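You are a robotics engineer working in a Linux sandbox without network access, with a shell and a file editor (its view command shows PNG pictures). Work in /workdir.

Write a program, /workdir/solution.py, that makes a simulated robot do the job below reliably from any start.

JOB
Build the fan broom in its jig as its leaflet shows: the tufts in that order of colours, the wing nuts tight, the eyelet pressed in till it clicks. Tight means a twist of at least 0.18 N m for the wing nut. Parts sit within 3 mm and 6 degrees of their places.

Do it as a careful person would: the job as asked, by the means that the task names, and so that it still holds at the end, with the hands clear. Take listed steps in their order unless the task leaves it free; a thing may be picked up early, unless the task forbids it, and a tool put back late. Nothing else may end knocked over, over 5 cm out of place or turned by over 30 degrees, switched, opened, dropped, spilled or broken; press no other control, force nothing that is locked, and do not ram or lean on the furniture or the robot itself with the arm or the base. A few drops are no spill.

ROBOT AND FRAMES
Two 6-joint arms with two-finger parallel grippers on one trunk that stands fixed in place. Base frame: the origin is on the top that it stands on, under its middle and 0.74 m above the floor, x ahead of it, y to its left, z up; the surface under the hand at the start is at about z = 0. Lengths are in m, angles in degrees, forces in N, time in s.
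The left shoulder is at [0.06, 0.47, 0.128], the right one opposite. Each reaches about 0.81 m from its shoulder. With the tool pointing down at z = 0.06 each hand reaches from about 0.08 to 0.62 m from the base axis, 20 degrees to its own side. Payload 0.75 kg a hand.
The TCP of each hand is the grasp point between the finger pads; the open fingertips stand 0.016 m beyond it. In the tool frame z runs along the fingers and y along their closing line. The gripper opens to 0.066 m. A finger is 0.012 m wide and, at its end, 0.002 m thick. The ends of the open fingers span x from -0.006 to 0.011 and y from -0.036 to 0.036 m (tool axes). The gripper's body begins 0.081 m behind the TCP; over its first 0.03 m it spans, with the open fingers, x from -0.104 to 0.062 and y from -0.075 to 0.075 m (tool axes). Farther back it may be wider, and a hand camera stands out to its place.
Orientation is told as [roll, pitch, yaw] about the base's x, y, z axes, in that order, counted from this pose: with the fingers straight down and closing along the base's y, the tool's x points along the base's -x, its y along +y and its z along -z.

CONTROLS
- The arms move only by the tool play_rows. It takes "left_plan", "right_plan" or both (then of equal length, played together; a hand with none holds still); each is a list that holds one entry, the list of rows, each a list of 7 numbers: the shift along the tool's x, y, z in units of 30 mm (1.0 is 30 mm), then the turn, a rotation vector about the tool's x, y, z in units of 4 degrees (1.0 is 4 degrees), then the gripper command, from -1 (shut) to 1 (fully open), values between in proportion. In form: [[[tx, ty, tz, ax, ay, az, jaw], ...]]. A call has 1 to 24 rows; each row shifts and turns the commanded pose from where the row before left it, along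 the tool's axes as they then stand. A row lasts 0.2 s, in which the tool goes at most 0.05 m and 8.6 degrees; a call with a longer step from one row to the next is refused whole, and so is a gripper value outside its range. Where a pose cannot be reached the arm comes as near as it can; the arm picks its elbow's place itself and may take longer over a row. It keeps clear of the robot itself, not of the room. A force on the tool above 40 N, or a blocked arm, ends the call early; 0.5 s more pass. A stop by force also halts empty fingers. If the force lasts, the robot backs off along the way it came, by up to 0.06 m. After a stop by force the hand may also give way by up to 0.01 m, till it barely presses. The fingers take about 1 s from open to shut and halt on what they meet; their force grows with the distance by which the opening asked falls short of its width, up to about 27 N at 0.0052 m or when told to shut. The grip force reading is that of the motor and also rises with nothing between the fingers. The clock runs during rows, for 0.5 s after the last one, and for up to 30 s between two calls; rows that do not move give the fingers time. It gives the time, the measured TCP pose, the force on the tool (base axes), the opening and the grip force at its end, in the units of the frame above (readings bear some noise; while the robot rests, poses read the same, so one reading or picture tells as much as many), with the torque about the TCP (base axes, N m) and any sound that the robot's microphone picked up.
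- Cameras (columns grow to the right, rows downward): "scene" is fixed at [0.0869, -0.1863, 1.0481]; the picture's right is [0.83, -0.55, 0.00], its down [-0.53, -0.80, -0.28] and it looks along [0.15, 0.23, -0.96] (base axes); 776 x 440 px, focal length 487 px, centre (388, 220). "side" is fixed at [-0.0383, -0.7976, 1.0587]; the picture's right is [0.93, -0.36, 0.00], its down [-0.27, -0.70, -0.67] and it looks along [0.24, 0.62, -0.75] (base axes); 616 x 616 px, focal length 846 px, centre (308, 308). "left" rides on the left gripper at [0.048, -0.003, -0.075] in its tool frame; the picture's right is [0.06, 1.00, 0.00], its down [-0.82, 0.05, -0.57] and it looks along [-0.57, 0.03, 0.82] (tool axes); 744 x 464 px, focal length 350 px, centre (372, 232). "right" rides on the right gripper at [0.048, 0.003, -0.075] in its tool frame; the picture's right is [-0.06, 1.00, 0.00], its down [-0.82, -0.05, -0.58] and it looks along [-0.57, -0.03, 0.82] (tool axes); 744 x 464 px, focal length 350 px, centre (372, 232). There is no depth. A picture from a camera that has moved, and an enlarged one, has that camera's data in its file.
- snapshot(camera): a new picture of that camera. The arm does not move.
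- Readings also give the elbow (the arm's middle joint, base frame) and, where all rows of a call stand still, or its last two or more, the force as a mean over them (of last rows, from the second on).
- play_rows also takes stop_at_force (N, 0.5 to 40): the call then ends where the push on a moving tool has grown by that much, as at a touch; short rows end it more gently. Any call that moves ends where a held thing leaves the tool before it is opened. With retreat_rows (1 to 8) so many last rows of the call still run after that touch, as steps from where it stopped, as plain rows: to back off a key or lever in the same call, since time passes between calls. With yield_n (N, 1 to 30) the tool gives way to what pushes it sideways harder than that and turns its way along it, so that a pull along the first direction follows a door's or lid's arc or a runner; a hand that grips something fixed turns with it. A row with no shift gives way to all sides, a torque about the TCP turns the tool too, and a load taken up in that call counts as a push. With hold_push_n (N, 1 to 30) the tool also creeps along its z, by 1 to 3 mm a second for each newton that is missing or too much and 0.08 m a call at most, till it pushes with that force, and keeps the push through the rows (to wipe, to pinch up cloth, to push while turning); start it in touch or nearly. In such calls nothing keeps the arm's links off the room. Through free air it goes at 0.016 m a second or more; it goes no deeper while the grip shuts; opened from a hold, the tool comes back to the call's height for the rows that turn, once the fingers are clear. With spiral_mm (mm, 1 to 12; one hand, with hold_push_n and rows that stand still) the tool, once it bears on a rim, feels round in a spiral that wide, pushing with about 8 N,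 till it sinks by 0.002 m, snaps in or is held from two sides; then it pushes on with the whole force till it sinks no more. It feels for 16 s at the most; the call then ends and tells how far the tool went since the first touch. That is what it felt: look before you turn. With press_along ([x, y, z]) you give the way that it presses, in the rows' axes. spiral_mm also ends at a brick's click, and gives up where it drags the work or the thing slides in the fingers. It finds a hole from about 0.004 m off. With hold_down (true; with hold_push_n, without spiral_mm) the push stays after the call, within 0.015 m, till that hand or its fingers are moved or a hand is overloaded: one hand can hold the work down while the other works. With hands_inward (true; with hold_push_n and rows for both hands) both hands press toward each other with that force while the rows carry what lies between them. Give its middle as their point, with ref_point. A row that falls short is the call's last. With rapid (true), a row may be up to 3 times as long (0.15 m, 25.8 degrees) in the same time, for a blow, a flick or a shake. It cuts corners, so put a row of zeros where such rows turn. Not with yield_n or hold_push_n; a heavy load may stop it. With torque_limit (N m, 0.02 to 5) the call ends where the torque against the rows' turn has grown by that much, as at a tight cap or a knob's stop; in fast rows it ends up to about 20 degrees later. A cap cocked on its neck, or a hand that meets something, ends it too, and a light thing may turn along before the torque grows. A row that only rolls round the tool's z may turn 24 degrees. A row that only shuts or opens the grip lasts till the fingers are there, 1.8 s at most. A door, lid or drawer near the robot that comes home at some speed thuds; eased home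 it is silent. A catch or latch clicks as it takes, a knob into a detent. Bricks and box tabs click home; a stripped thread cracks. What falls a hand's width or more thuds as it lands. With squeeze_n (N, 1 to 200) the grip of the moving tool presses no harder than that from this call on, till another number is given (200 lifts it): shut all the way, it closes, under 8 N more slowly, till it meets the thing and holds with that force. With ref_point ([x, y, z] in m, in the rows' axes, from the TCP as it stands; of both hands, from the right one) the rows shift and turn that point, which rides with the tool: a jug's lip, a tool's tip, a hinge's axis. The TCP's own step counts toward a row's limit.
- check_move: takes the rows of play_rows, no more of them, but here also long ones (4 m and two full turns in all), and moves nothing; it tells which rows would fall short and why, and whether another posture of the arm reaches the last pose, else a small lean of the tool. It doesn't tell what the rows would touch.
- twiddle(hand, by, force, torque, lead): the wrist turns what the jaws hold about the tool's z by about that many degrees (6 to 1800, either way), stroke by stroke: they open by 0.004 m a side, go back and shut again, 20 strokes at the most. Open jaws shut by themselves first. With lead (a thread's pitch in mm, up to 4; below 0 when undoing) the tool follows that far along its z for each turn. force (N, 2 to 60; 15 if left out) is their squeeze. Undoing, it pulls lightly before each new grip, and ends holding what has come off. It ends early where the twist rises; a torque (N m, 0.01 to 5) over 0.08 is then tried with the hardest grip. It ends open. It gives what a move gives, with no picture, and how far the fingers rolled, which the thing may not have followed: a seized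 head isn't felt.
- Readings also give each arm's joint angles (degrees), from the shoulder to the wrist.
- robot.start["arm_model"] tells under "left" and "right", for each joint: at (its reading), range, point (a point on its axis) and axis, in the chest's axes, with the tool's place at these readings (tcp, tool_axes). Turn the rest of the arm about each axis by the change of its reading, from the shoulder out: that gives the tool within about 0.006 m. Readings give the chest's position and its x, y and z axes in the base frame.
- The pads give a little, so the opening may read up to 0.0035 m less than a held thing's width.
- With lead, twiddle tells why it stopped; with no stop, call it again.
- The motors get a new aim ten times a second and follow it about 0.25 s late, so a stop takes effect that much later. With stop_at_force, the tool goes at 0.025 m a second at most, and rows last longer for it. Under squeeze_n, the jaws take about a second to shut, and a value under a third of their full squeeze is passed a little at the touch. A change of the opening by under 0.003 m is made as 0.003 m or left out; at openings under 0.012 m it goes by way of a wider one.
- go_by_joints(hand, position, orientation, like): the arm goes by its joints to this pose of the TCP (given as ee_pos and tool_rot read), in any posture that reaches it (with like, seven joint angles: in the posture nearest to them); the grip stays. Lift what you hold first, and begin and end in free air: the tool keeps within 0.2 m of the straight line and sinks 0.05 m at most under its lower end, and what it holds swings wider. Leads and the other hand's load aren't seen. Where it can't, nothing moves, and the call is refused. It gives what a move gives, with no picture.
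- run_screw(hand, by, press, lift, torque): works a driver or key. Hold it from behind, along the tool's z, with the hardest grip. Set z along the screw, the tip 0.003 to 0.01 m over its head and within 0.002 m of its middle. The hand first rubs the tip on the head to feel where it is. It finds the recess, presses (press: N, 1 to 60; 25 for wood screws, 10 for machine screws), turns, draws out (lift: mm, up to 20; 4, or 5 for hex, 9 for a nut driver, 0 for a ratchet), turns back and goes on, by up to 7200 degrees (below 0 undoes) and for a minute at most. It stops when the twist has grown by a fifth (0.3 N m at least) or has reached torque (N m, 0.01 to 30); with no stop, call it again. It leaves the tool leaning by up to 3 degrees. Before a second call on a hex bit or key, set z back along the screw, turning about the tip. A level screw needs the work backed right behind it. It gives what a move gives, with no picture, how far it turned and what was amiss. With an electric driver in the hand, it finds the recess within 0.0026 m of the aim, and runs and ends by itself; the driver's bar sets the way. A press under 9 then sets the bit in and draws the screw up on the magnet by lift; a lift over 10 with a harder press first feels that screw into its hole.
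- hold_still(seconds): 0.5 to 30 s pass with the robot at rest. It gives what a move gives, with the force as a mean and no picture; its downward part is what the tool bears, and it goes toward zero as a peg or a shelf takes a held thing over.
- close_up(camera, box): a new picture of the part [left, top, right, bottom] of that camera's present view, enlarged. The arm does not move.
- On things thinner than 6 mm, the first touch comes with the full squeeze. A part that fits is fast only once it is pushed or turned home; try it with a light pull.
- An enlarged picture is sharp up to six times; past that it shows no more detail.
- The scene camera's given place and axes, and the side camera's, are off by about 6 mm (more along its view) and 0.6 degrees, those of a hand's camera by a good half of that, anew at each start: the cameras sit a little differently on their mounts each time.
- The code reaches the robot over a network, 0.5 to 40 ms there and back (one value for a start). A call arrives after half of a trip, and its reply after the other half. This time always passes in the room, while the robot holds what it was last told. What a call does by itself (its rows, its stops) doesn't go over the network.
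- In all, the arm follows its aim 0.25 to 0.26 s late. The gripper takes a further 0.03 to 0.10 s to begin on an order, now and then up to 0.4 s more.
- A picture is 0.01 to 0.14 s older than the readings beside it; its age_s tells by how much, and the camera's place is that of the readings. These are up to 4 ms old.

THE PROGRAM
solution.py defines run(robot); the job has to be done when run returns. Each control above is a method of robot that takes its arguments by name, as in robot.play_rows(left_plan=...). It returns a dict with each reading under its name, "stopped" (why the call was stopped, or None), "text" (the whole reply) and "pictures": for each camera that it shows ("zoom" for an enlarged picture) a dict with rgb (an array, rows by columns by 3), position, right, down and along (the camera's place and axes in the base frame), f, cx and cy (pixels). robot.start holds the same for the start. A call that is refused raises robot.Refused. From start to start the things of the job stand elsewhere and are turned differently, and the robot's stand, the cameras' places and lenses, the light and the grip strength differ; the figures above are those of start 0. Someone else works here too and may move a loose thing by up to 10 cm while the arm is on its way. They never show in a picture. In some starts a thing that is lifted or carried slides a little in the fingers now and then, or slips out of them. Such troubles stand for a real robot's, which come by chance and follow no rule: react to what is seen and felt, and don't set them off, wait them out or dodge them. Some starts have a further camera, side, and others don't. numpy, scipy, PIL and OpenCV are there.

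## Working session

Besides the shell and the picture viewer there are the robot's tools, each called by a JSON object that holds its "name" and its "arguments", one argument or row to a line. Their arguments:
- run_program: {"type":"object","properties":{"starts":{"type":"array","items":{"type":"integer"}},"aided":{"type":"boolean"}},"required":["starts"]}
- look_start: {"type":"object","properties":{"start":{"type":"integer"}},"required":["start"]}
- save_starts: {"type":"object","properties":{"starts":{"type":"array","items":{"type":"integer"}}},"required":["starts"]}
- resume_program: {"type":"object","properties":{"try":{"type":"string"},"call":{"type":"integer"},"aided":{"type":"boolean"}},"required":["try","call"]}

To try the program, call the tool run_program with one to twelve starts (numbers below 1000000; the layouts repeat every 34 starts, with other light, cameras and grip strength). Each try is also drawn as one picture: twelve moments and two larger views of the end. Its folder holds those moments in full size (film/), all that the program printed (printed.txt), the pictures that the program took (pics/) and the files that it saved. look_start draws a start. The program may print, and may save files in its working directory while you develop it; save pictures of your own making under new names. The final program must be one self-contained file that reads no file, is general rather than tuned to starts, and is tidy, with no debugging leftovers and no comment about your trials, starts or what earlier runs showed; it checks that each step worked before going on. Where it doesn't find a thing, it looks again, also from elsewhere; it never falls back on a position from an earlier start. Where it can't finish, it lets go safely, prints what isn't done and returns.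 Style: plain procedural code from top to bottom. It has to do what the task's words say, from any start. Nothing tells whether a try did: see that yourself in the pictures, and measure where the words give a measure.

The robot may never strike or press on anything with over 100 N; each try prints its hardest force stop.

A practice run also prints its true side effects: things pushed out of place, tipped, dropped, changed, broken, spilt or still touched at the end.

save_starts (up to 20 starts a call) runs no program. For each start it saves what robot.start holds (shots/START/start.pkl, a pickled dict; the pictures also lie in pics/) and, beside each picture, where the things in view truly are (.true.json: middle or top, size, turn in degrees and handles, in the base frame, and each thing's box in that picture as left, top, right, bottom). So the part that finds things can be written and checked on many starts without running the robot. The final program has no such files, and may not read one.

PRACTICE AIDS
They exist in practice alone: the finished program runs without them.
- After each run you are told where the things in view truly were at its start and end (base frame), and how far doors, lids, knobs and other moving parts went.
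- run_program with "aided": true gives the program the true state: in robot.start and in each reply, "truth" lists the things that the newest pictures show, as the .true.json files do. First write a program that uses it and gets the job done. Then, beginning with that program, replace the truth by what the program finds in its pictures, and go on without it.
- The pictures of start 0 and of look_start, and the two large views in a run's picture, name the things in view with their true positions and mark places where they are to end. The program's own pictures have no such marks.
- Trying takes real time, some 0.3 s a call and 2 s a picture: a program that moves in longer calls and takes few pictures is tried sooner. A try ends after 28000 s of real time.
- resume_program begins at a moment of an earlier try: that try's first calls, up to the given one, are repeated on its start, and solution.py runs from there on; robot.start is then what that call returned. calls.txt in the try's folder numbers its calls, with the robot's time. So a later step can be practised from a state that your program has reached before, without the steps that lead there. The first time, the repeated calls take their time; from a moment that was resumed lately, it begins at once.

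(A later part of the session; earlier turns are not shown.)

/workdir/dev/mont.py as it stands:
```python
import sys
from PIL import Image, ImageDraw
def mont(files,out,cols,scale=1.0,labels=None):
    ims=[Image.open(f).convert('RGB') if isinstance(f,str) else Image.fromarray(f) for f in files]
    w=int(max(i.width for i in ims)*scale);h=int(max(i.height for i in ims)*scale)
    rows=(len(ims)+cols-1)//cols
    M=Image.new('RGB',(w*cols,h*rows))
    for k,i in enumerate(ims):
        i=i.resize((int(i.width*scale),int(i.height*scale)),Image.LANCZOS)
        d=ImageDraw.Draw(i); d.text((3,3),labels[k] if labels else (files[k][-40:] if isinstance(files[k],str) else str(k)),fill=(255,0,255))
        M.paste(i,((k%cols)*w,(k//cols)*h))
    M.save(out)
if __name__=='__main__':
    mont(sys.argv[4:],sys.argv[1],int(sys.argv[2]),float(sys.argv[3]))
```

View /workdir/viz/a.png

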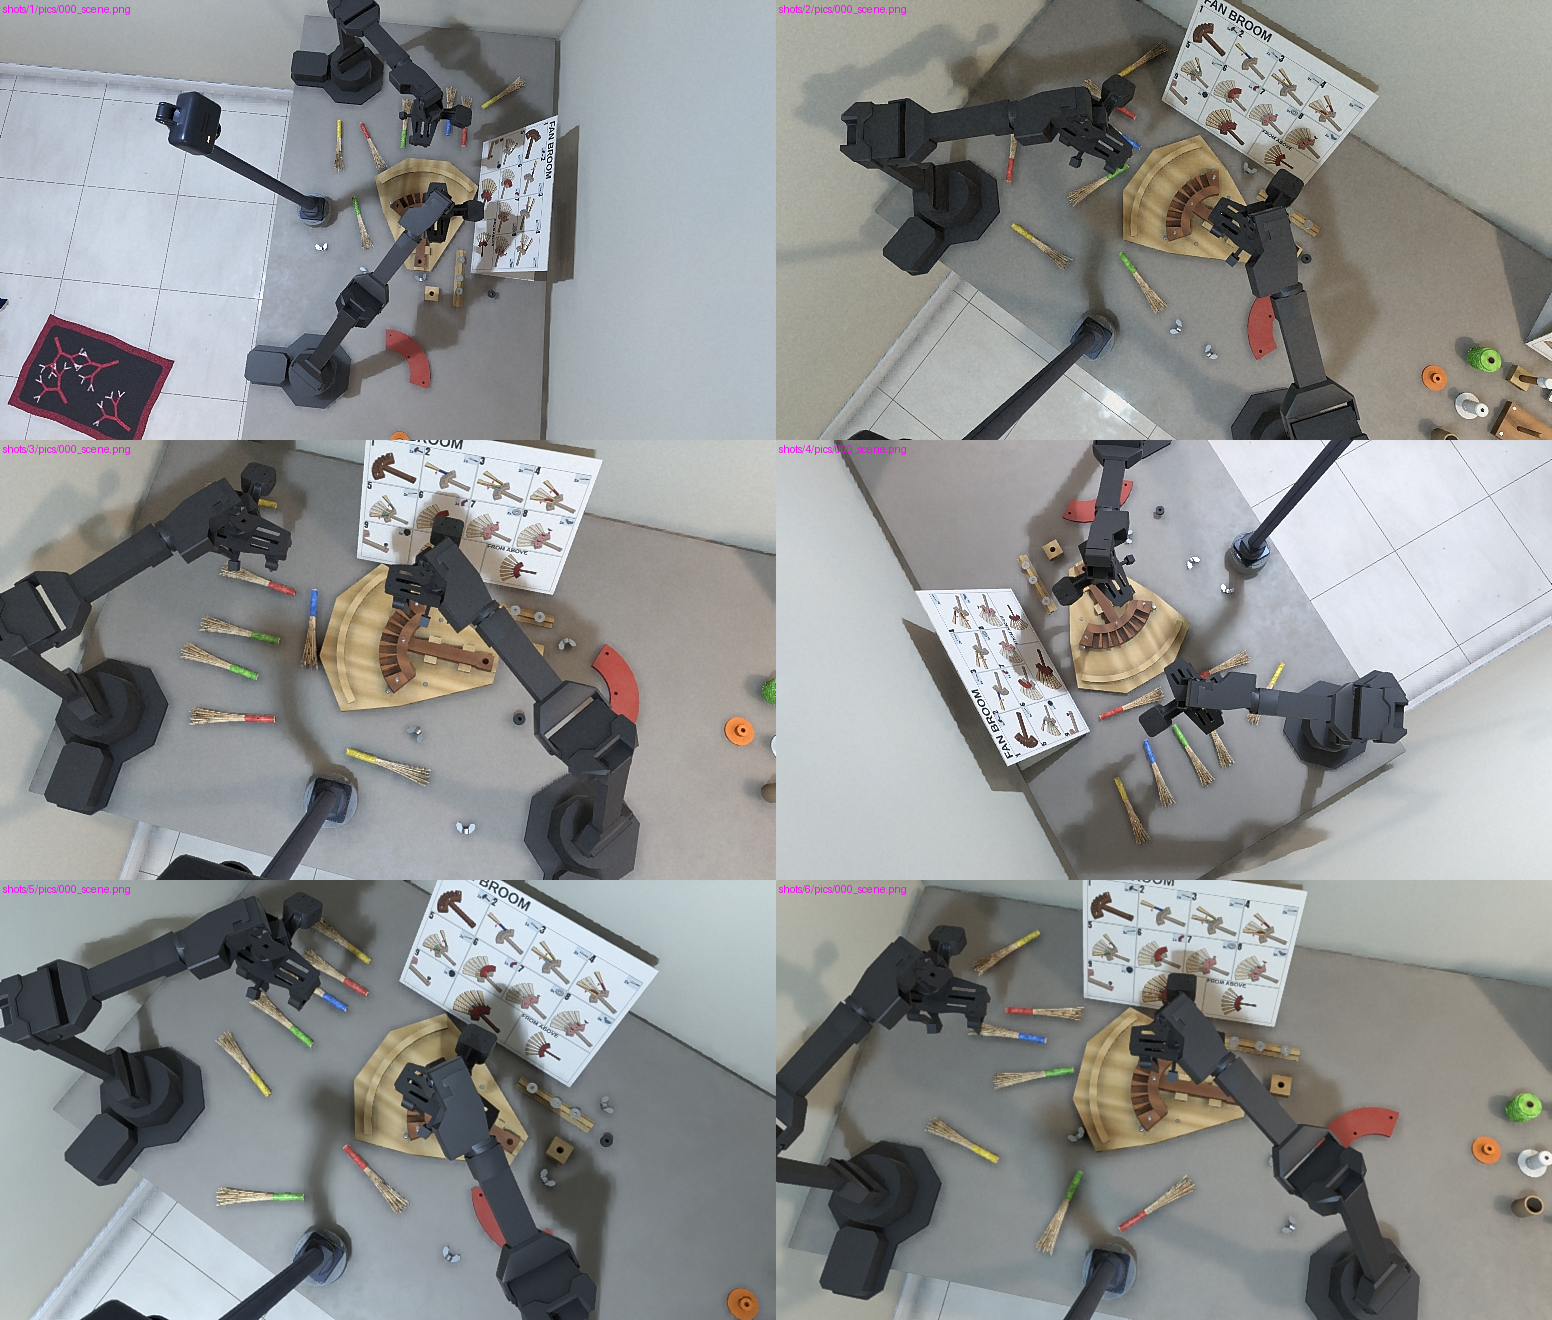

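View /workdir/viz/b.png

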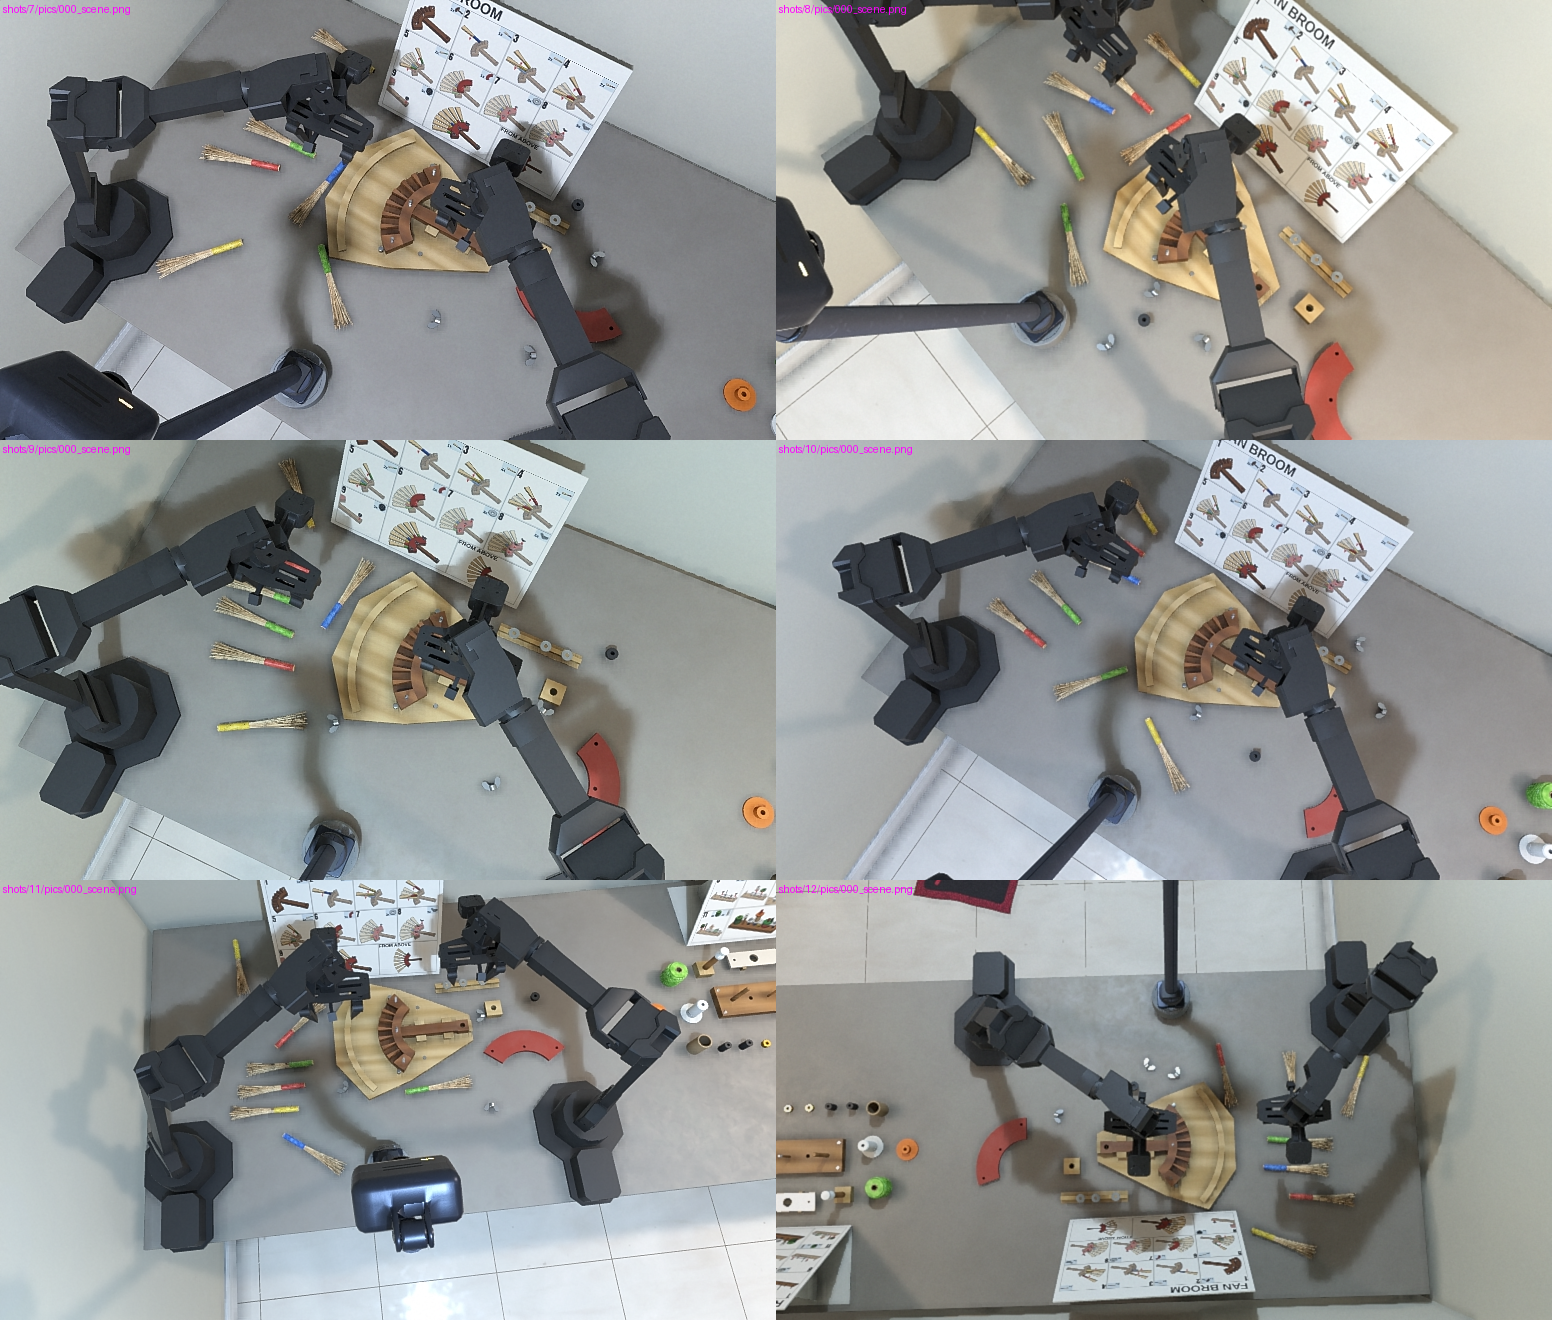

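```bash
cd /workdir; cat > dev/truth.py <<'E'
import json,glob,pickle
def truth(s):
    out=[]
    for f in glob.glob(f'/workdir/shots/{s}/pics/*.true.json'):
        for t in json.load(open(f))['things']:
            if not any(o['name']==t['name'] and o['centre']==t['centre'] for o in out): out.append(t)
    return out
if __name__=='__main__':
  for s in range(34):
    T=truth(s)
    print('---',s, 'side' in pickle.load(open(f'/workdir/shots/{s}/start.pkl','rb'))['pictures'])
    by={}
    for t in T: by.setdefault(t['name'],[]).append(t)
    line=''
    for n in sorted(by):
        line+=n.replace(' bound tuft','')[:8]+':'+' '.join('(%d,%d,%d%s)'%(t['centre'][0]*1000,t['centre'][1]*1000,t['yaw'],'' if t['tilt']==0 else ' t%d'%t['tilt']) for t in by[n])+'; '
    print(line)
E
python3 dev/truth.py
```

```text
--- 0 True
blue:(389,374,-90); broom st:(335,-25,-90); clamp ba:(251,-310,-88); green:(311,245,174) (335,374,-90); hanging :(316,-199,12); red:(452,360,-94) (277,397,-91); washer:(460,-105,-90) (460,-160,-90) (459,-205,-94); wing nut:(135,74,103 t90) (411,-309,-142 t90) (189,-13,151 t90); yellow:(131,218,93) (545,387,-101); 
--- 1 True
blue:(389,374,-90); broom st:(335,-25,-90); clamp ba:(331,-403,-138); green:(145,-19,112) (250,317,-90); hanging :(558,-198,-141); red:(442,343,-90) (152,232,120); washer:(460,-105,-90) (460,-160,-90) (461,-199,-88); wing nut:(170,-174,-84 t90) (345,-171,-161 t90) (34,-109,-168 t90); yellow:(48,223,96) (557,451,-139); 
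--- 2 True
blue:(433,265,-90); broom st:(385,-75,-90); clamp ba:(273,-304,-78); green:(165,-12,71) (302,213,-22); hanging :(435,-304,136); red:(493,324,-90) (246,441,-149); washer:(510,-155,-90) (510,-210,-90) (510,-265,-90); wing nut:(125,-240,68 t90) (547,-71,90 t90) (127,-144,-175 t90); yellow:(97,236,90) (625,323,162); 
--- 3 True
blue:(325,134,12); broom st:(335,-125,-90); clamp ba:(341,-495,106); green:(281,274,-90) (207,293,-97); hanging :(240,-314,-49); red:(399,271,-97) (107,233,-78); washer:(460,-205,-90) (462,-264,-94) (460,-315,-90); wing nut:(419,-380,-62 t90) (165,-124,-119 t90) (14,-256,100 t90); yellow:(93,-85,86) (576,371,-90); 
--- 4 True
blue:(483,357,-100); broom st:(385,-75,-90); clamp ba:(262,-319,-92); green:(313,348,-97) (387,363,-89); hanging :(139,-216,15); red:(454,183,-8) (222,214,-6); washer:(510,-155,-90) (512,-221,-91) (510,-265,-90); wing nut:(95,52,-45 t90) (135,-56,-169 t90) (244,-199,-124 t90); yellow:(147,327,-150) (584,402,-96); 
--- 5 True
blue:(440,339,-91); broom st:(385,-75,-90); clamp ba:(253,-266,-5); green:(26,164,-56) (344,351,-97); hanging :(497,-331,0); red:(493,324,-90) (181,6,78); washer:(510,-155,-90) (510,-210,-90) (512,-253,-93); wing nut:(369,-273,65 t90) (141,-198,88 t90) (566,-297,50 t90); yellow:(221,356,-106) (566,363,-95); 
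--- 6 True
blue:(439,324,-90); broom st:(385,-75,-90); clamp ba:(361,-425,-141); green:(357,245,-70) (94,118,-12); hanging :(354,-240,-128); red:(504,261,98) (139,-59,135); washer:(510,-155,-90) (510,-210,-90) (510,-265,-90); wing nut:(275,-278,-54 t90) (248,125,140 t90) (150,-321,160 t90); yellow:(191,349,-107) (637,382,-44); 
--- 7 True
blue:(331,171,-6); broom st:(385,-75,-90); clamp ba:(350,-363,5); green:(177,45,48) (390,305,-89); hanging :(560,-291,-120); red:(462,324,-96) (308,350,-74); washer:(510,-155,-90) (510,-210,-90) (510,-265,-90); wing nut:(481,-367,-13 t90) (247,-337,-149 t90) (217,-155,-168 t90); yellow:(98,296,-40) (645,307,-99); 
--- 8 True
blue:(361,325,-74); broom st:(335,-125,-90); clamp ba:(288,-450,-50); green:(135,81,62) (259,251,-106); hanging :(139,-126,72); red:(443,274,-90) (413,140,-5); washer:(460,-205,-90) (460,-260,-90) (463,-309,-89); wing nut:(61,-111,177 t90) (189,-95,-177 t90) (194,-227,-87 t90); yellow:(150,321,90) (566,254,-94); 
--- 9 True
blue:(451,181,171); broom st:(385,-75,-90); clamp ba:(294,-402,103); green:(331,324,-90) (390,335,-87); hanging :(547,-343,-95); red:(456,351,-83) (257,291,-79); washer:(510,-155,-90) (510,-221,-93) (510,-265,-90); wing nut:(206,95,-146 t90) (222,-222,133 t90) (395,-262,71 t90); yellow:(150,217,119) (614,366,-135); 
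--- 10 True
blue:(437,296,-89); broom st:(385,-75,-90); clamp ba:(248,-391,89); green:(307,355,-106) (186,180,-39); hanging :(230,-206,79); red:(509,325,-94) (209,395,-98); washer:(512,-168,-86) (513,-225,-89) (512,-264,-86); wing nut:(245,-55,-178 t90) (459,-393,-166 t90) (573,-288,16 t90); yellow:(136,-41,58) (606,321,-118); 
--- 11 True
blue:(57,175,54); broom st:(335,-125,-90); clamp ba:(271,-377,177); green:(284,243,-90) (187,-144,93); hanging :(401,-428,-120); red:(392,189,132) (226,267,-89); washer:(460,-205,-90) (463,-249,-93) (462,-300,-94); wing nut:(209,89,138 t90) (366,-279,173 t90) (120,-267,-101 t90); yellow:(171,286,-92) (578,338,6); 
--- 12 True
blue:(453,305,-94); broom st:(385,-75,-90); clamp ba:(381,-451,55); green:(234,309,3) (384,319,-97); hanging :(229,-102,-135); red:(529,368,-95) (205,135,-170); washer:(510,-155,-90) (512,-205,-90) (512,-244,-86); wing nut:(173,-63,-141 t90) (300,-300,165 t90) (198,5,-49 t90); yellow:(245,475,157) (634,262,-112); 
--- 13 True
blue:(390,307,-91); broom st:(335,-125,-90); clamp ba:(431,-413,83); green:(255,308,-100) (326,289,-91); hanging :(162,-349,109); red:(458,268,-93) (111,-45,109); washer:(463,-203,-89) (460,-260,-90) (458,-299,-87); wing nut:(276,152,-154 t90) (284,-278,-99 t90) (193,-165,71 t90); yellow:(158,242,-95) (623,316,-139); 
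--- 14 True
blue:(620,399,-84); clamp ba:(67,-153,-63); green:(281,324,-90) (340,305,-89); hanging :(534,-295,-178); red:(418,304,-76) (148,318,-100); top flan:(325,-690,-90); washer:(460,-155,-90) (462,-194,-87) (461,-249,-84); wing nut:(341,-227,136 t90) (150,29,-130 t90) (293,-466,92 t90); yellow:(23,142,-61) (376,171,-178); 
--- 15 True
blue:(470,246,-111); broom st:(385,-75,-90); clamp ba:(161,-115,-100); green:(331,324,-90) (385,324,-90); hanging :(473,-359,6); red:(214,131,76) (260,331,-88); washer:(514,-156,-90) (512,-207,-89) (510,-265,-90); wing nut:(179,-12,64 t90) (167,-309,-94 t90) (517,-84,114 t90); yellow:(143,323,-136) (567,369,-88); 
--- 16 True
blue:(439,324,-90); broom st:(385,-75,-90); clamp ba:(397,-457,124); green:(357,376,-106) (621,301,-172); hanging :(196,-312,141); red:(263,157,5) (145,19,93); washer:(510,-155,-90) (510,-210,-90) (510,-265,-90); wing nut:(250,-242,133 t90) (223,-113,-64 t90) (326,-290,23 t90); yellow:(267,323,-101) (614,392,-171); 
--- 17 True
blue:(439,274,-90); broom st:(385,-125,-90); clamp ba:(312,-466,-86); green:(412,130,161) (341,276,-121); hanging :(434,-382,-109); red:(500,275,-91) (177,225,-6); washer:(510,-205,-90) (510,-250,-89) (510,-315,-90); wing nut:(108,32,5 t90) (115,-236,36 t90) (271,-312,-31 t90); yellow:(194,-142,88) (623,274,-21); 
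--- 18 True
blue:(403,277,-72); broom st:(335,-75,-90); clamp ba:(276,-407,-98); green:(308,359,-84) (226,160,-1); hanging :(484,-40,-66); red:(495,486,30) (205,317,-80); washer:(462,-157,-93) (460,-217,-90) (460,-265,-90); wing nut:(142,-193,-163 t90) (137,-18,-67 t90) (304,-308,61 t90); yellow:(31,212,-160) (590,301,15); 
--- 19 True
blue:(389,374,-90); clamp ba:(123,-289,14); green:(259,401,-94) (323,414,-90); hanging :(303,-190,6); red:(481,352,-67) (218,227,21); top flan:(325,-640,-90); washer:(460,-105,-90) (460,-160,-90) (460,-215,-90); wing nut:(175,50,89 t90) (181,-96,-60 t90) (223,-223,110 t90); yellow:(4,236,62) (623,323,-123); 
--- 20 True
blue:(357,307,-87); broom st:(335,-125,-90); clamp ba:(360,-477,-6); green:(59,277,90) (298,144,178); hanging :(115,-164,-121); red:(443,274,-90) (273,267,72); washer:(460,-205,-90) (460,-260,-90) (460,-315,-90); wing nut:(92,59,-136 t90) (267,-339,-39 t90) (61,-68,-39 t90); yellow:(129,216,-93) (535,285,-98); 
--- 21 True
blue:(153,17,-75); broom st:(385,-125,-90); clamp ba:(302,-417,128); green:(387,137,178) (382,298,-86); hanging :(241,-117,97); red:(474,281,-90) (296,259,-87); washer:(510,-205,-90) (510,-260,-90) (510,-315,-90); wing nut:(468,-325,72 t90) (544,-109,10 t90) (229,-268,-35 t90); yellow:(170,279,-69) (562,259,-85); 
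--- 22 True
blue:(404,399,-92); broom st:(385,-75,-90); clamp ba:(296,-413,-94); green:(333,318,-92) (319,182,-177); hanging :(167,-18,-90); red:(477,441,95) (272,359,-93); washer:(510,-155,-90) (511,-216,-87) (513,-261,-91); wing nut:(193,-206,-78 t90) (109,-74,159 t90) (455,-336,-169 t90); yellow:(124,153,-142) (614,351,50); 
--- 23 True
blue:(403,290,-90); broom st:(335,-125,-90); clamp ba:(571,-415,-57); green:(281,274,-90) (336,253,-88); hanging :(333,-411,-166); red:(518,293,127) (162,277,-103); washer:(460,-205,-90) (460,-260,-90) (460,-315,-90); wing nut:(278,-325,-93 t90) (149,-31,99 t90) (175,-118,83 t90); yellow:(-1,180,-156) (204,125,-5); 
--- 24 True
blue:(455,352,-96); broom st:(385,-75,-90); clamp ba:(187,-311,-125); green:(252,372,-83) (358,334,-118); hanging :(545,49,-64); red:(457,180,-167) (122,56,91); washer:(510,-155,-90) (511,-206,-86) (510,-265,-90); wing nut:(191,-107,131 t90) (222,-40,-19 t90) (141,-167,72 t90); yellow:(85,315,-168) (606,357,-179); 
--- 25 True
blue:(438,348,-88); broom st:(385,-75,-90); clamp ba:(365,-422,-178); green:(340,337,-69) (127,104,117); hanging :(237,-40,-128); red:(505,323,-89) (347,193,-163); washer:(512,-162,-90) (510,-210,-90) (510,-265,-90); wing nut:(193,-285,-154 t90) (291,-222,-14 t90) (257,-272,-16 t90); yellow:(137,289,28) (633,378,-157); 
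--- 26 True
blue:(439,333,-90); broom st:(385,-75,-90); clamp ba:(352,-369,92); green:(331,339,-88) (385,324,-90); hanging :(566,-228,135); red:(493,324,-90) (55,184,132); washer:(510,-155,-90) (510,-210,-90) (508,-262,-92); wing nut:(176,4,-103 t90) (86,-272,-43 t90) (533,-33,86 t90); yellow:(241,241,-90) (655,376,-58); 
--- 27 True
blue:(432,295,-97); broom st:(335,-125,-90); clamp ba:(508,-384,-14); green:(281,274,-90) (343,299,-86); hanging :(133,-197,-169); red:(373,117,-180) (183,92,22); washer:(461,-211,-95) (460,-260,-90) (460,-315,-90); wing nut:(249,-313,80 t90) (59,-231,132 t90) (158,5,119 t90); yellow:(137,251,-70) (560,337,116); 
--- 28 True
blue:(178,131,-9); broom st:(335,-125,-90); clamp ba:(250,-352,22); green:(281,274,-90) (335,274,-90); hanging :(358,-417,85); red:(404,201,86) (168,299,-74); washer:(460,-205,-90) (459,-276,-88) (460,-315,-90); wing nut:(162,-67,-104 t90) (469,-133,60 t90) (41,-167,-31 t90); yellow:(34,149,96) (456,394,52); 
--- 29 True
blue:(502,340,-80); broom st:(385,25,-90); clamp ba:(439,-373,5); green:(331,424,-90) (418,392,-97); hanging :(139,-52,153); red:(511,531,-76) (186,356,-97); washer:(510,-55,-90) (508,-114,-94) (510,-165,-90); wing nut:(211,207,-143 t90) (285,-148,-4 t90) (76,-65,-86 t90); yellow:(45,220,113) (614,435,-80); 
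--- 30 True
blue:(389,274,-90); broom st:(335,-125,-90); clamp ba:(417,-452,39); green:(234,296,-99) (329,299,-95); hanging :(150,-169,70); red:(446,222,-94) (304,141,6); washer:(461,-212,-95) (460,-260,-90) (460,-315,-90); wing nut:(165,-41,-51 t90) (179,-98,84 t90) (91,-211,86 t90); yellow:(93,195,141) (583,273,-27); 
--- 31 True
blue:(414,311,-84); broom st:(385,-75,-90); clamp ba:(387,-406,149); green:(340,349,-84) (277,196,3); hanging :(184,-122,46); red:(478,344,-89) (255,332,-73); washer:(510,-155,-90) (510,-210,-90) (508,-267,-88); wing nut:(526,-64,-11 t90) (195,-26,-160 t90) (308,-242,-147 t90); yellow:(100,185,-116) (601,344,66); 
--- 32 True
blue:(430,193,-113); broom st:(335,-125,-90); clamp ba:(380,-499,-40); green:(227,383,-93) (301,320,-99); hanging :(185,-176,-64); red:(458,398,-87) (121,325,-119); washer:(460,-205,-90) (460,-260,-90) (460,-315,-90); wing nut:(380,-272,85 t90) (174,51,16 t90) (154,-284,165 t90); yellow:(110,-145,99) (240,125,6); 
--- 33 True
blue:(439,324,-90); broom st:(385,-75,-90); clamp ba:(466,-406,176); green:(322,370,-85) (385,324,-90); hanging :(569,-348,-73); red:(500,320,-88) (161,69,26); washer:(511,-166,-88) (507,-225,-91) (510,-265,-90); wing nut:(185,-86,-156 t90) (288,-328,23 t90) (331,-443,22 t90); yellow:(194,316,-144) (644,366,-124); 
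```

```bash
cd /workdir; cat > solution.py <<'E'
import numpy as np, pickle
from scipy.spatial.transform import Rotation as Rot
R0=np.diag([-1.,1,-1])
def run(robot):
    s=robot.start
    print(s.keys())
    r=robot.play_rows(left_plan=[[[0,1,-0.5,0,0,0,1]]*5],right_plan=[[[0,-1.6,-0.3,0,0,0,1]]*5])
    print(r['text'], r['pictures'].keys())
    r=robot.snapshot(camera='scene')
    print(r['text'])
    def proj(p,P):
        d=np.array(P)-p['position']; z=d@p['along']
        return p['cx']+p['f']*(d@p['right'])/z,p['cy']+p['f']*(d@p['down'])/z
    for cam in ('scene','side'):
        p=s['pictures'][cam]
        for P,h in (((0.6,0.05,0.08),110),((0.62,0.15,0.1),55),((0.62,-0.05,0.1),55),((0.53,0.15,0.04),55),((0.53,-0.05,0.04),55),((0.33,0.03,0.03),80),((0.4,-0.2,0),70)):
            u,v=proj(p,P)
            H,W=p['rgb'].shape[:2]
            box=[int(max(0,u-h)),int(max(0,v-h)),int(min(W,u+h)),int(min(H,v+h))]
            r=robot.close_up(camera=cam,box=box)
            print(box,r['text'],{k:(v if k!='rgb' else v.shape) for k,v in r['pictures']['zoom'].items()})
E
```

```text
(no output)
```

{"name": "run_program", "arguments": {
  "starts": [0],
  "aided": true
}}

```text
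start 0: the program ran to its end; ended at 2 s after 16 calls; force stops 0; side effects: none; picture: runs/004_start0/film.png
truly, at the start (base frame, m): green bound tuft middle [0.311, 0.245, 0.007], turned 174.0 degrees; red bound tuft middle [0.452, 0.36, 0.007], turned -94.0 degrees; yellow bound tuft middle [0.131, 0.218, 0.007], turned 93.0 degrees; blue bound tuft middle [0.389, 0.374, 0.007], turned -90.0 degrees; yellow bound tuft middle [0.545, 0.387, 0.007], turned -101.0 degrees; red bound tuft middle [0.277, 0.397, 0.007], turned -91.0 degrees; green bound tuft middle [0.335, 0.374, 0.007], turned -90.0 degrees; clamp bar middle [0.251, -0.31, 0.005], turned -88.0 degrees; washer middle [0.46, -0.105, 0.013], turned -90.0 degrees; washer middle [0.46, -0.16, 0.013], turned -90.0 degrees; washer middle [0.459, -0.205, 0.013], turned -94.0 degrees; wing nut middle [0.135, 0.074, 0.007], turned 103.0 degrees; wing nut middle [0.411, -0.309, 0.007], turned -142.0 degrees; wing nut middle [0.189, -0.013, 0.007], turned 151.0 degrees; hanging eyelet middle [0.316, -0.199, 0.011], turned 12.0 degrees; broom stock middle [0.335, -0.025, 0.033], turned -90.0 degrees
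truly, at the end (base frame, m): green bound tuft middle [0.311, 0.245, 0.007], turned 174.0 degrees; red bound tuft middle [0.452, 0.36, 0.007], turned -94.0 degrees; yellow bound tuft middle [0.131, 0.218, 0.007], turned 93.0 degrees; blue bound tuft middle [0.389, 0.374, 0.007], turned -90.0 degrees; yellow bound tuft middle [0.545, 0.387, 0.007], turned -101.0 degrees; red bound tuft middle [0.277, 0.397, 0.007], turned -91.0 degrees; green bound tuft middle [0.335, 0.374, 0.007], turned -90.0 degrees; clamp bar middle [0.251, -0.31, 0.005], turned -88.0 degrees; washer middle [0.46, -0.105, 0.013], turned -90.0 degrees; washer middle [0.46, -0.16, 0.013], turned -90.0 degrees; washer middle [0.459, -0.205, 0.013], turned -94.0 degrees; wing nut middle [0.135, 0.074, 0.007], turned 103.0 degrees; wing nut middle [0.411, -0.309, 0.007], turned -142.0 degrees; wing nut middle [0.189, -0.013, 0.007], turned 151.0 degrees; hanging eyelet middle [0.316, -0.199, 0.011], turned 12.0 degrees; top flange middle [0.325, -0.64, 0.009], turned -90.0 degrees
t': array([ 0.8339, -0.5519,  0.    ]), 'down': array([-0.5304, -0.8014, -0.2764]), 'along': array([ 0.1525,  0.2305, -0.961 ]), 'f': 1531.0, 'cx': -1.7, 'cy': 25.1, 'age_s': 0.045, 'rgb': (440, 776, 3)}
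[373, 133, 593, 353] 2.80 times; it has an f, cx and cy of its own {'position': array([-0.0383, -0.7976,  1.0587]), 'right': array([ 0.9338, -0.3579,  0.    ]), 'down': array([-0.2668, -0.6959, -0.6667]), 'along': array([ 0.2386,  0.6226, -0.7453]), 'f': 2369.4, 'cx': -182.0, 'cy': 490.0, 'age_s': 0.046, 'rgb': (616, 616, 3)}
[412, 139, 522, 249] 5.60 times; it has an f, cx and cy of its own {'position': array([-0.0383, -0.7976,  1.0587]), 'right': array([ 0.9338, -0.3579,  0.    ]), 'down': array([-0.2668, -0.6959, -0.6667]), 'along': array([ 0.2386,  0.6226, -0.7453]), 'f': 4738.8, 'cx': -582.4, 'cy': 946.4, 'age_s': 0.019, 'rgb': (616, 616, 3)}
[472, 217, 582, 327] 5.60 times; it has an f, cx and cy of its own {'position': array([-0.0383, -0.7976,  1.0587]), 'right': array([ 0.9338, -0.3579,  0.    ]), 'down': array([-0.2668, -0.6959, -0.6667]), 'along': array([ 0.2386,  0.6226, -0.7453]), 'f': 4738.8, 'cx': -918.4, 'cy': 509.6, 'age_s': 0.016, 'rgb': (616, 616, 3)}
[362, 177, 472, 287] 5.60 times; it has an f, cx and cy of its own {'position': array([-0.0383, -0.7976,  1.0587]), 'right': array([ 0.9338, -0.3579,  0.    ]), 'down': array([-0.2668, -0.6959, -0.6667]), 'along': array([ 0.2386,  0.6226, -0.7453]), 'f': 4738.8, 'cx': -302.4, 'cy': 733.6, 'age_s': 0.022, 'rgb': (616, 616, 3)}
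[416, 257, 526, 367] 5.60 times; it has an f, cx and cy of its own {'position': array([-0.0383, -0.7976,  1.0587]), 'right': array([ 0.9338, -0.3579,  0.    ]), 'down': array([-0.2668, -0.6959, -0.6667]), 'along': array([ 0.2386,  0.6226, -0.7453]), 'f': 4738.8, 'cx': -604.8, 'cy': 285.6, 'age_s': 0.019, 'rgb': (616, 616, 3)}
[257, 235, 417, 395] 3.85 times; it has an f, cx and cy of its own {'position': array([-0.0383, -0.7976,  1.0587]), 'right': array([ 0.9338, -0.3579,  0.    ]), 'down': array([-0.2668, -0.6959, -0.6667]), 'along': array([ 0.2386,  0.6226, -0.7453]), 'f': 3258.0, 'cx': 196.3, 'cy': 281.1, 'age_s': 0.036, 'rgb': (616, 616, 3)}
[368, 353, 508, 493] 4.40 times; it has an f, cx and cy of its own {'position': array([-0.0383, -0.7976,  1.0587]), 'right': array([ 0.9338, -0.3579,  0.    ]), 'down': array([-0.2668, -0.6959, -0.6667]), 'along': array([ 0.2386,  0.6226, -0.7453]), 'f': 3723.4, 'cx': -264.0, 'cy': -198.0, 'age_s': 0.032, 'rgb': (616, 616, 3)}
```

```bash
cd /workdir; ls -R runs/004_start0; cat runs/004_start0/printed.txt | head -40; cat runs/004_start0/calls.txt
```

```text
runs/004_start0:
calls.txt
film
film.png
pics
printed.txt
solution.py

runs/004_start0/film:
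00_0s.png
01_0s.png
02_0s.png
03_2s.png
04_2s.png
05_2s.png
06_2s.png
07_2s.png
08_2s.png
09_2s.png
10_2s.png
11_2s.png

runs/004_start0/pics:
000_left.json
000_left.png
000_right.json
000_right.png
000_scene.json
000_scene.png
000_side.json
000_side.png
002_scene.json
002_scene.png
003_zoom.json
003_zoom.png
004_zoom.json
004_zoom.png
005_zoom.json
005_zoom.png
006_zoom.json
006_zoom.png
007_zoom.json
007_zoom.png
008_zoom.json
008_zoom.png
009_zoom.json
009_zoom.png
010_zoom.json
010_zoom.png
011_zoom.json
011_zoom.png
012_zoom.json
012_zoom.png
013_zoom.json
013_zoom.png
014_zoom.json
014_zoom.png
015_zoom.json
015_zoom.png
016_zoom.json
016_zoom.png
dict_keys(['stopped', 'text', 't', 'left_ee_pos', 'left_tool_rot', 'left_contact_force', 'left_ft_torque', 'left_gripper_width', 'left_finger_force', 'left_joint angles', 'left_elbow', 'right_ee_pos', 'right_tool_rot', 'right_contact_force', 'right_ft_torque', 'right_gripper_width', 'right_finger_force', 'right_joint angles', 'right_elbow', 'chest position', 'chest axes', 'truth', 'pictures', 'arm_model'])
t: 1.6
left_ee_pos: [0.3271, 0.413, 0.3214]
left_tool_rot: [0.5, 1.3, 0.1]
left_contact_force: [2.5, -0.8, -5.2]
left_ft_torque: [0.03, -0.28, 0.05]
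left_gripper_width: 0.066
left_finger_force: 0.1
left_joint angles: [12.2, -12.9, 0.0, 86.0, -0.2, 108.4, 12.1]
left_elbow: [0.0509, 0.472, 0.4342]
right_ee_pos: [0.3449, -0.3266, 0.2714]
right_tool_rot: [-0.2, 0.6, -0.2]
right_contact_force: [7.6, 3.9, 4.2]
right_ft_torque: [0.12, -0.24, -0.01]
right_gripper_width: 0.066
right_finger_force: 0.2
right_joint angles: [26.7, -6.8, 0.0, 89.5, 0.1, 97.9, 26.8]
right_elbow: [0.081, -0.4589, 0.4331]
left joints allow a turn about the tool's z of: [180.0, -160.0]
right joints allow a turn about the tool's z of: [140.0, -200.0]
chest position: [0.0, 0.0001, 0.1281]
chest axes: [[1.0, 0.0, 0.0], [0.0, 1.0, 0.0], [0.0, 0.0, 1.0]] dict_keys([])
taken
[414, 21, 634, 241] 2.00 times; it has an f, cx and cy of its own {'position': array([ 0.0869, -0.1863,  1.0481]), 'right': array([ 0.8339, -0.5519,  0.    ]), 'down': array([-0.5304, -0.8014, -0.2764]), 'along': array([ 0.1525,  0.2305, -0.961 ]), 'f': 974.3, 'cx': 116.0, 'cy': 398.0, 'age_s': 0.025, 'rgb': (440, 776, 3)}
[450, 32, 560, 142] 4.00 times; it has an f, cx and cy of its own {'position': array([ 0.0869, -0.1863,  1.0481]), 'right': array([ 0.8339, -0.5519,  0.    ]), 'down': array([-0.5304, -0.8014, -0.2764]), 'along': array([ 0.1525,  0.2305, -0.961 ]), 'f': 1948.5, 'cx': -80.0, 'cy': 752.0, 'age_s': 0.032, 'rgb': (440, 776, 3)}
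[508, 103, 618, 213] 4.00 times; it has an f, cx and cy of its own {'position': array([ 0.0869, -0.1863,  1.0481]), 'right': array([ 0.8339, -0.5519,  0.    ]), 'down': array([-0.5304, -0.8014, -0.2764]), 'along': array([ 0.1525,  0.2305, -0.961 ]), 'f': 1948.5, 'cx': -312.0, 'cy': 468.0, 'age_s': 0.038, 'rgb': (440, 776, 3)}
[413, 66, 523, 176] 4.00 times; it has an f, cx and cy of its own {'position': array([ 0.0869, -0.1863,  1.0481]), 'right': array([ 0.8339, -0.5519,  0.    ]), 'down': array([-0.5304, -0.8014, -0.2764]), 'along': array([ 0.1525,  0.2305, -0.961 ]), 'f': 1948.5, 'cx': 68.0, 'cy': 616.0, 'age_s': 0.035, 'rgb': (440, 776, 3)}
[467, 135, 577, 245] 4.00 times; it has an f, cx and cy of its own {'position': array([ 0.0869, -0.1863,  1.0481]), 'right': array([ 0.8339, -0.5519,  0.    ]), 'down': array([-0.5304, -0.8014, -0.2764]), 'along': array([ 0.1525,  0.2305, -0.961 ]), 'f': 1948.5, 'cx': -148.0, 'cy': 340.0, 'age_s': 0.042, 'rgb': (440, 776, 3)}
[346, 130, 506, 290] 2.75 times; it has an f, cx and cy of its own {'position': array([ 0.0869, -0.1863,  1.0481]), 'right': array([ 0.8339, -0.5519,  0.    ]), 'down': array([-0.5304, -0.8014, -0.2764]), 'along': array([ 0.1525,  0.2305, -0.961 ]), 'f': 1339.6, 'cx': 283.5, 'cy': 247.5, 'age_s': 0.038, 'rgb': (440, 776, 3)}
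[442, 212, 582, 352] 3.14 times; it has an f, cx and cy of its own {'position': array([ 0.0869, -0.1863,  1.0481]), 'right': array([ 0.8339, -0.5519,  0.    ]), 'down': array([-0.5304, -0.8014, -0.2764]), 'along': array([ 0.1525,  0.2305, -0.961 ]), 'f': 1531.0, 'cx': -1.7, 'cy': 25.1, 'age_s': 0.045, 'rgb': (440, 776, 3)}
[373, 133, 593, 353] 2.80 times; it has an f, cx and cy of its own {'position': array([-0.0383, -0.7976,  1.0587]), 'right': array([ 0.9338, -0.3579,  0.    ]), 'down': array([-0.2668, -0.6959, -0.6667]), 'along': array([ 0.2386,  0.6226, -0.7453]), 'f': 2369.4, 'cx': -182.0, 'cy': 490.0, 'age_s': 0.046, 'rgb': (616, 616, 3)}
[412, 139, 522, 249] 5.60 times; it has an f, cx and cy of its own {'position': array([-0.0383, -0.7976,  1.0587]), 'right': array([ 0.9338, -0.3579,  0.    ]), 'down': array([-0.2668, -0.6959, -0.6667]), 'along': array([ 0.2386,  0.6226, -0.7453]), 'f': 4738.8, 'cx': -582.4, 'cy': 946.4, 'age_s': 0.019, 'rgb': (616, 616, 3)}
[472, 217, 582, 327] 5.60 times; it has an f, cx and cy of its own {'position': array([-0.0383, -0.7976,  1.0587]), 'right': array([ 0.9338, -0.3579,  0.    ]), 'down': array([-0.2668, -0.6959, -0.6667]), 'along': array([ 0.2386,  0.6226, -0.7453]), 'f': 4738.8, 'cx': -918.4, 'cy': 509.6, 'age_s': 0.016, 'rgb': (616, 616, 3)}
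[362, 177, 472, 287] 5.60 times; it has an f, cx and cy of its own {'position': array([-0.0383, -0.7976,  1.0587]), 'right': array([ 0.9338, -0.3579,  0.    ]), 'down': array([-0.2668, -0.6959, -0.6667]), 'along': array([ 0.2386,  0.6226, -0.7453]), 'f': 4738.8, 'cx': -302.4, 'cy': 733.6, 'age_s': 0.022, 'rgb': (616, 616, 3)}
[416, 257, 526, 367] 5.60 times; it has an f, cx and cy of its own {'position': array([-0.0383, -0.7976,  1.0587]), 'right': array([ 0.9338, -0.3579,  0.    ]), 'down': array([-0.2668, -0.6959, -0.6667]), 'along': array([ 0.2386,  0.6226, -0.7453]), 'f': 4738.8, 'cx': -604.8, 'cy': 285.6, 'age_s': 0.019, 'rgb': (616, 616, 3)}
[257, 235, 417, 395] 3.85 times; it has an f, cx and cy of its own {'position': array([-0.0383, -0.7976,  1.0587]), 'right': array([ 0.9338, -0.3579,  0.    ]), 'down': array([-0.2668, -0.6959, -0.6667]), 'along': array([ 0.2386,  0.6226, -0.7453]), 'f': 3258.0, 'cx': 196.3, 'cy': 281.1, 'age_s': 0.036, 'rgb': (616, 616, 3)}
[368, 353, 508, 493] 4.40 times; it has an f, cx and cy of its own {'position': array([-0.0383, -0.7976,  1.0587]), 'right': array([ 0.9338, -0.3579,  0.    ]), 'down': array([-0.2668, -0.6959, -0.6667]), 'along': array([ 0.2386,  0.6226, -0.7453]), 'f': 3723.4, 'cx': -264.0, 'cy': -198.0, 'age_s': 0.032, 'rgb': (616, 616, 3)}
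1 1.6 s play_rows
2 1.6 s snapshot
3 1.6 s close_up
4 1.7 s close_up
5 1.7 s close_up
6 1.8 s close_up
7 1.8 s close_up
8 1.8 s close_up
9 1.9 s close_up
10 1.9 s close_up
11 1.9 s close_up
12 2.0 s close_up
13 2.0 s close_up
14 2.0 s close_up
15 2.1 s close_up
16 2.1 s close_up
```

View /workdir/runs/004_start0/film.png

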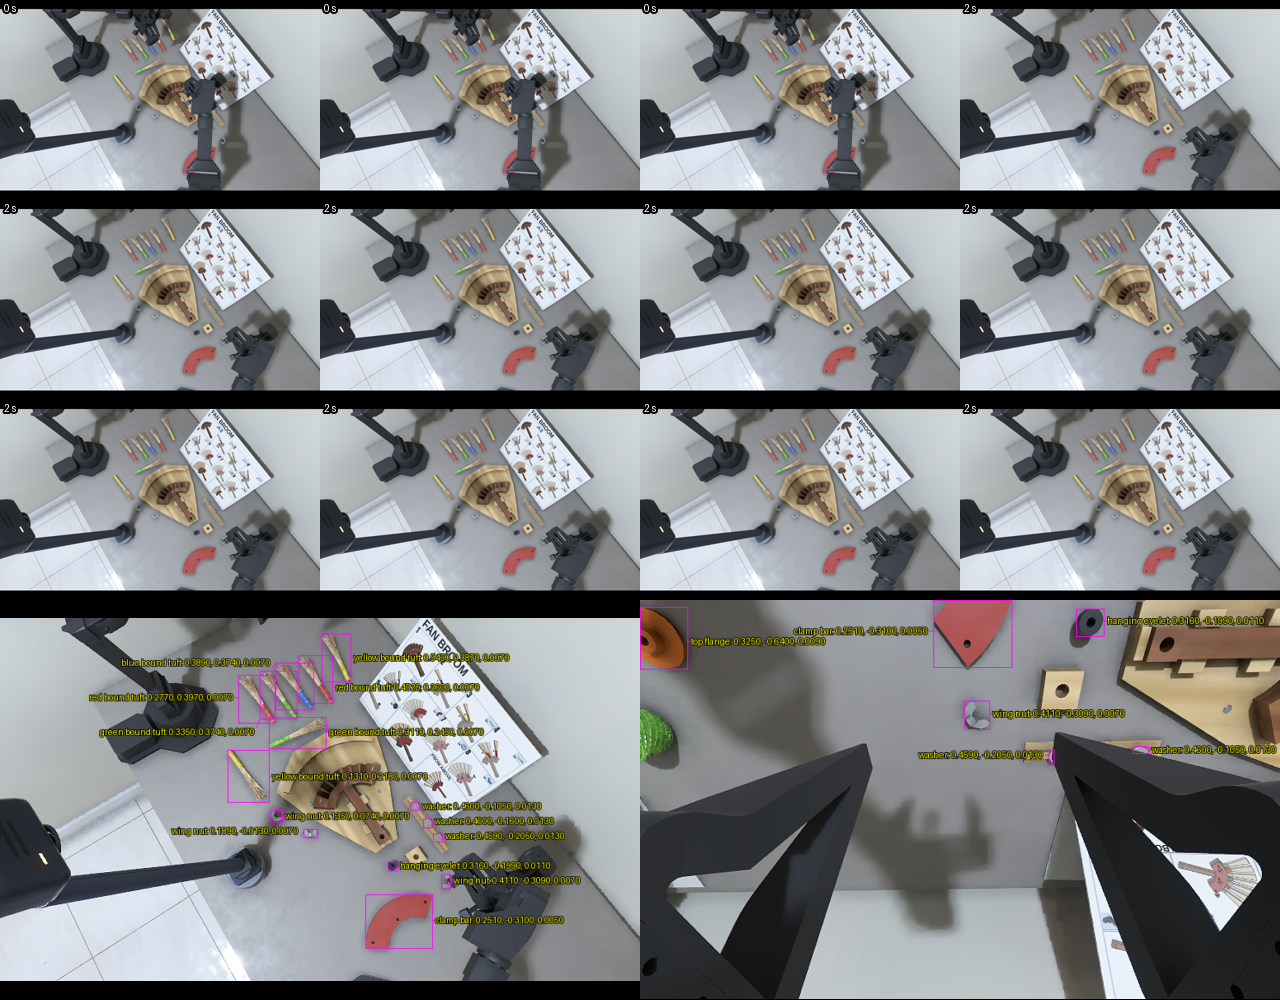

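```bash
cd /workdir; python3 dev/mont.py viz/a.png 2 1.0 runs/004_start0/pics/00{4,5,6,7,8,9}_zoom.png;  python3 dev/mont.py viz/b.png 3 1.0 runs/004_start0/pics/01{1,2,3,4,5,6}_zoom.png
```

```text
(no output)
```

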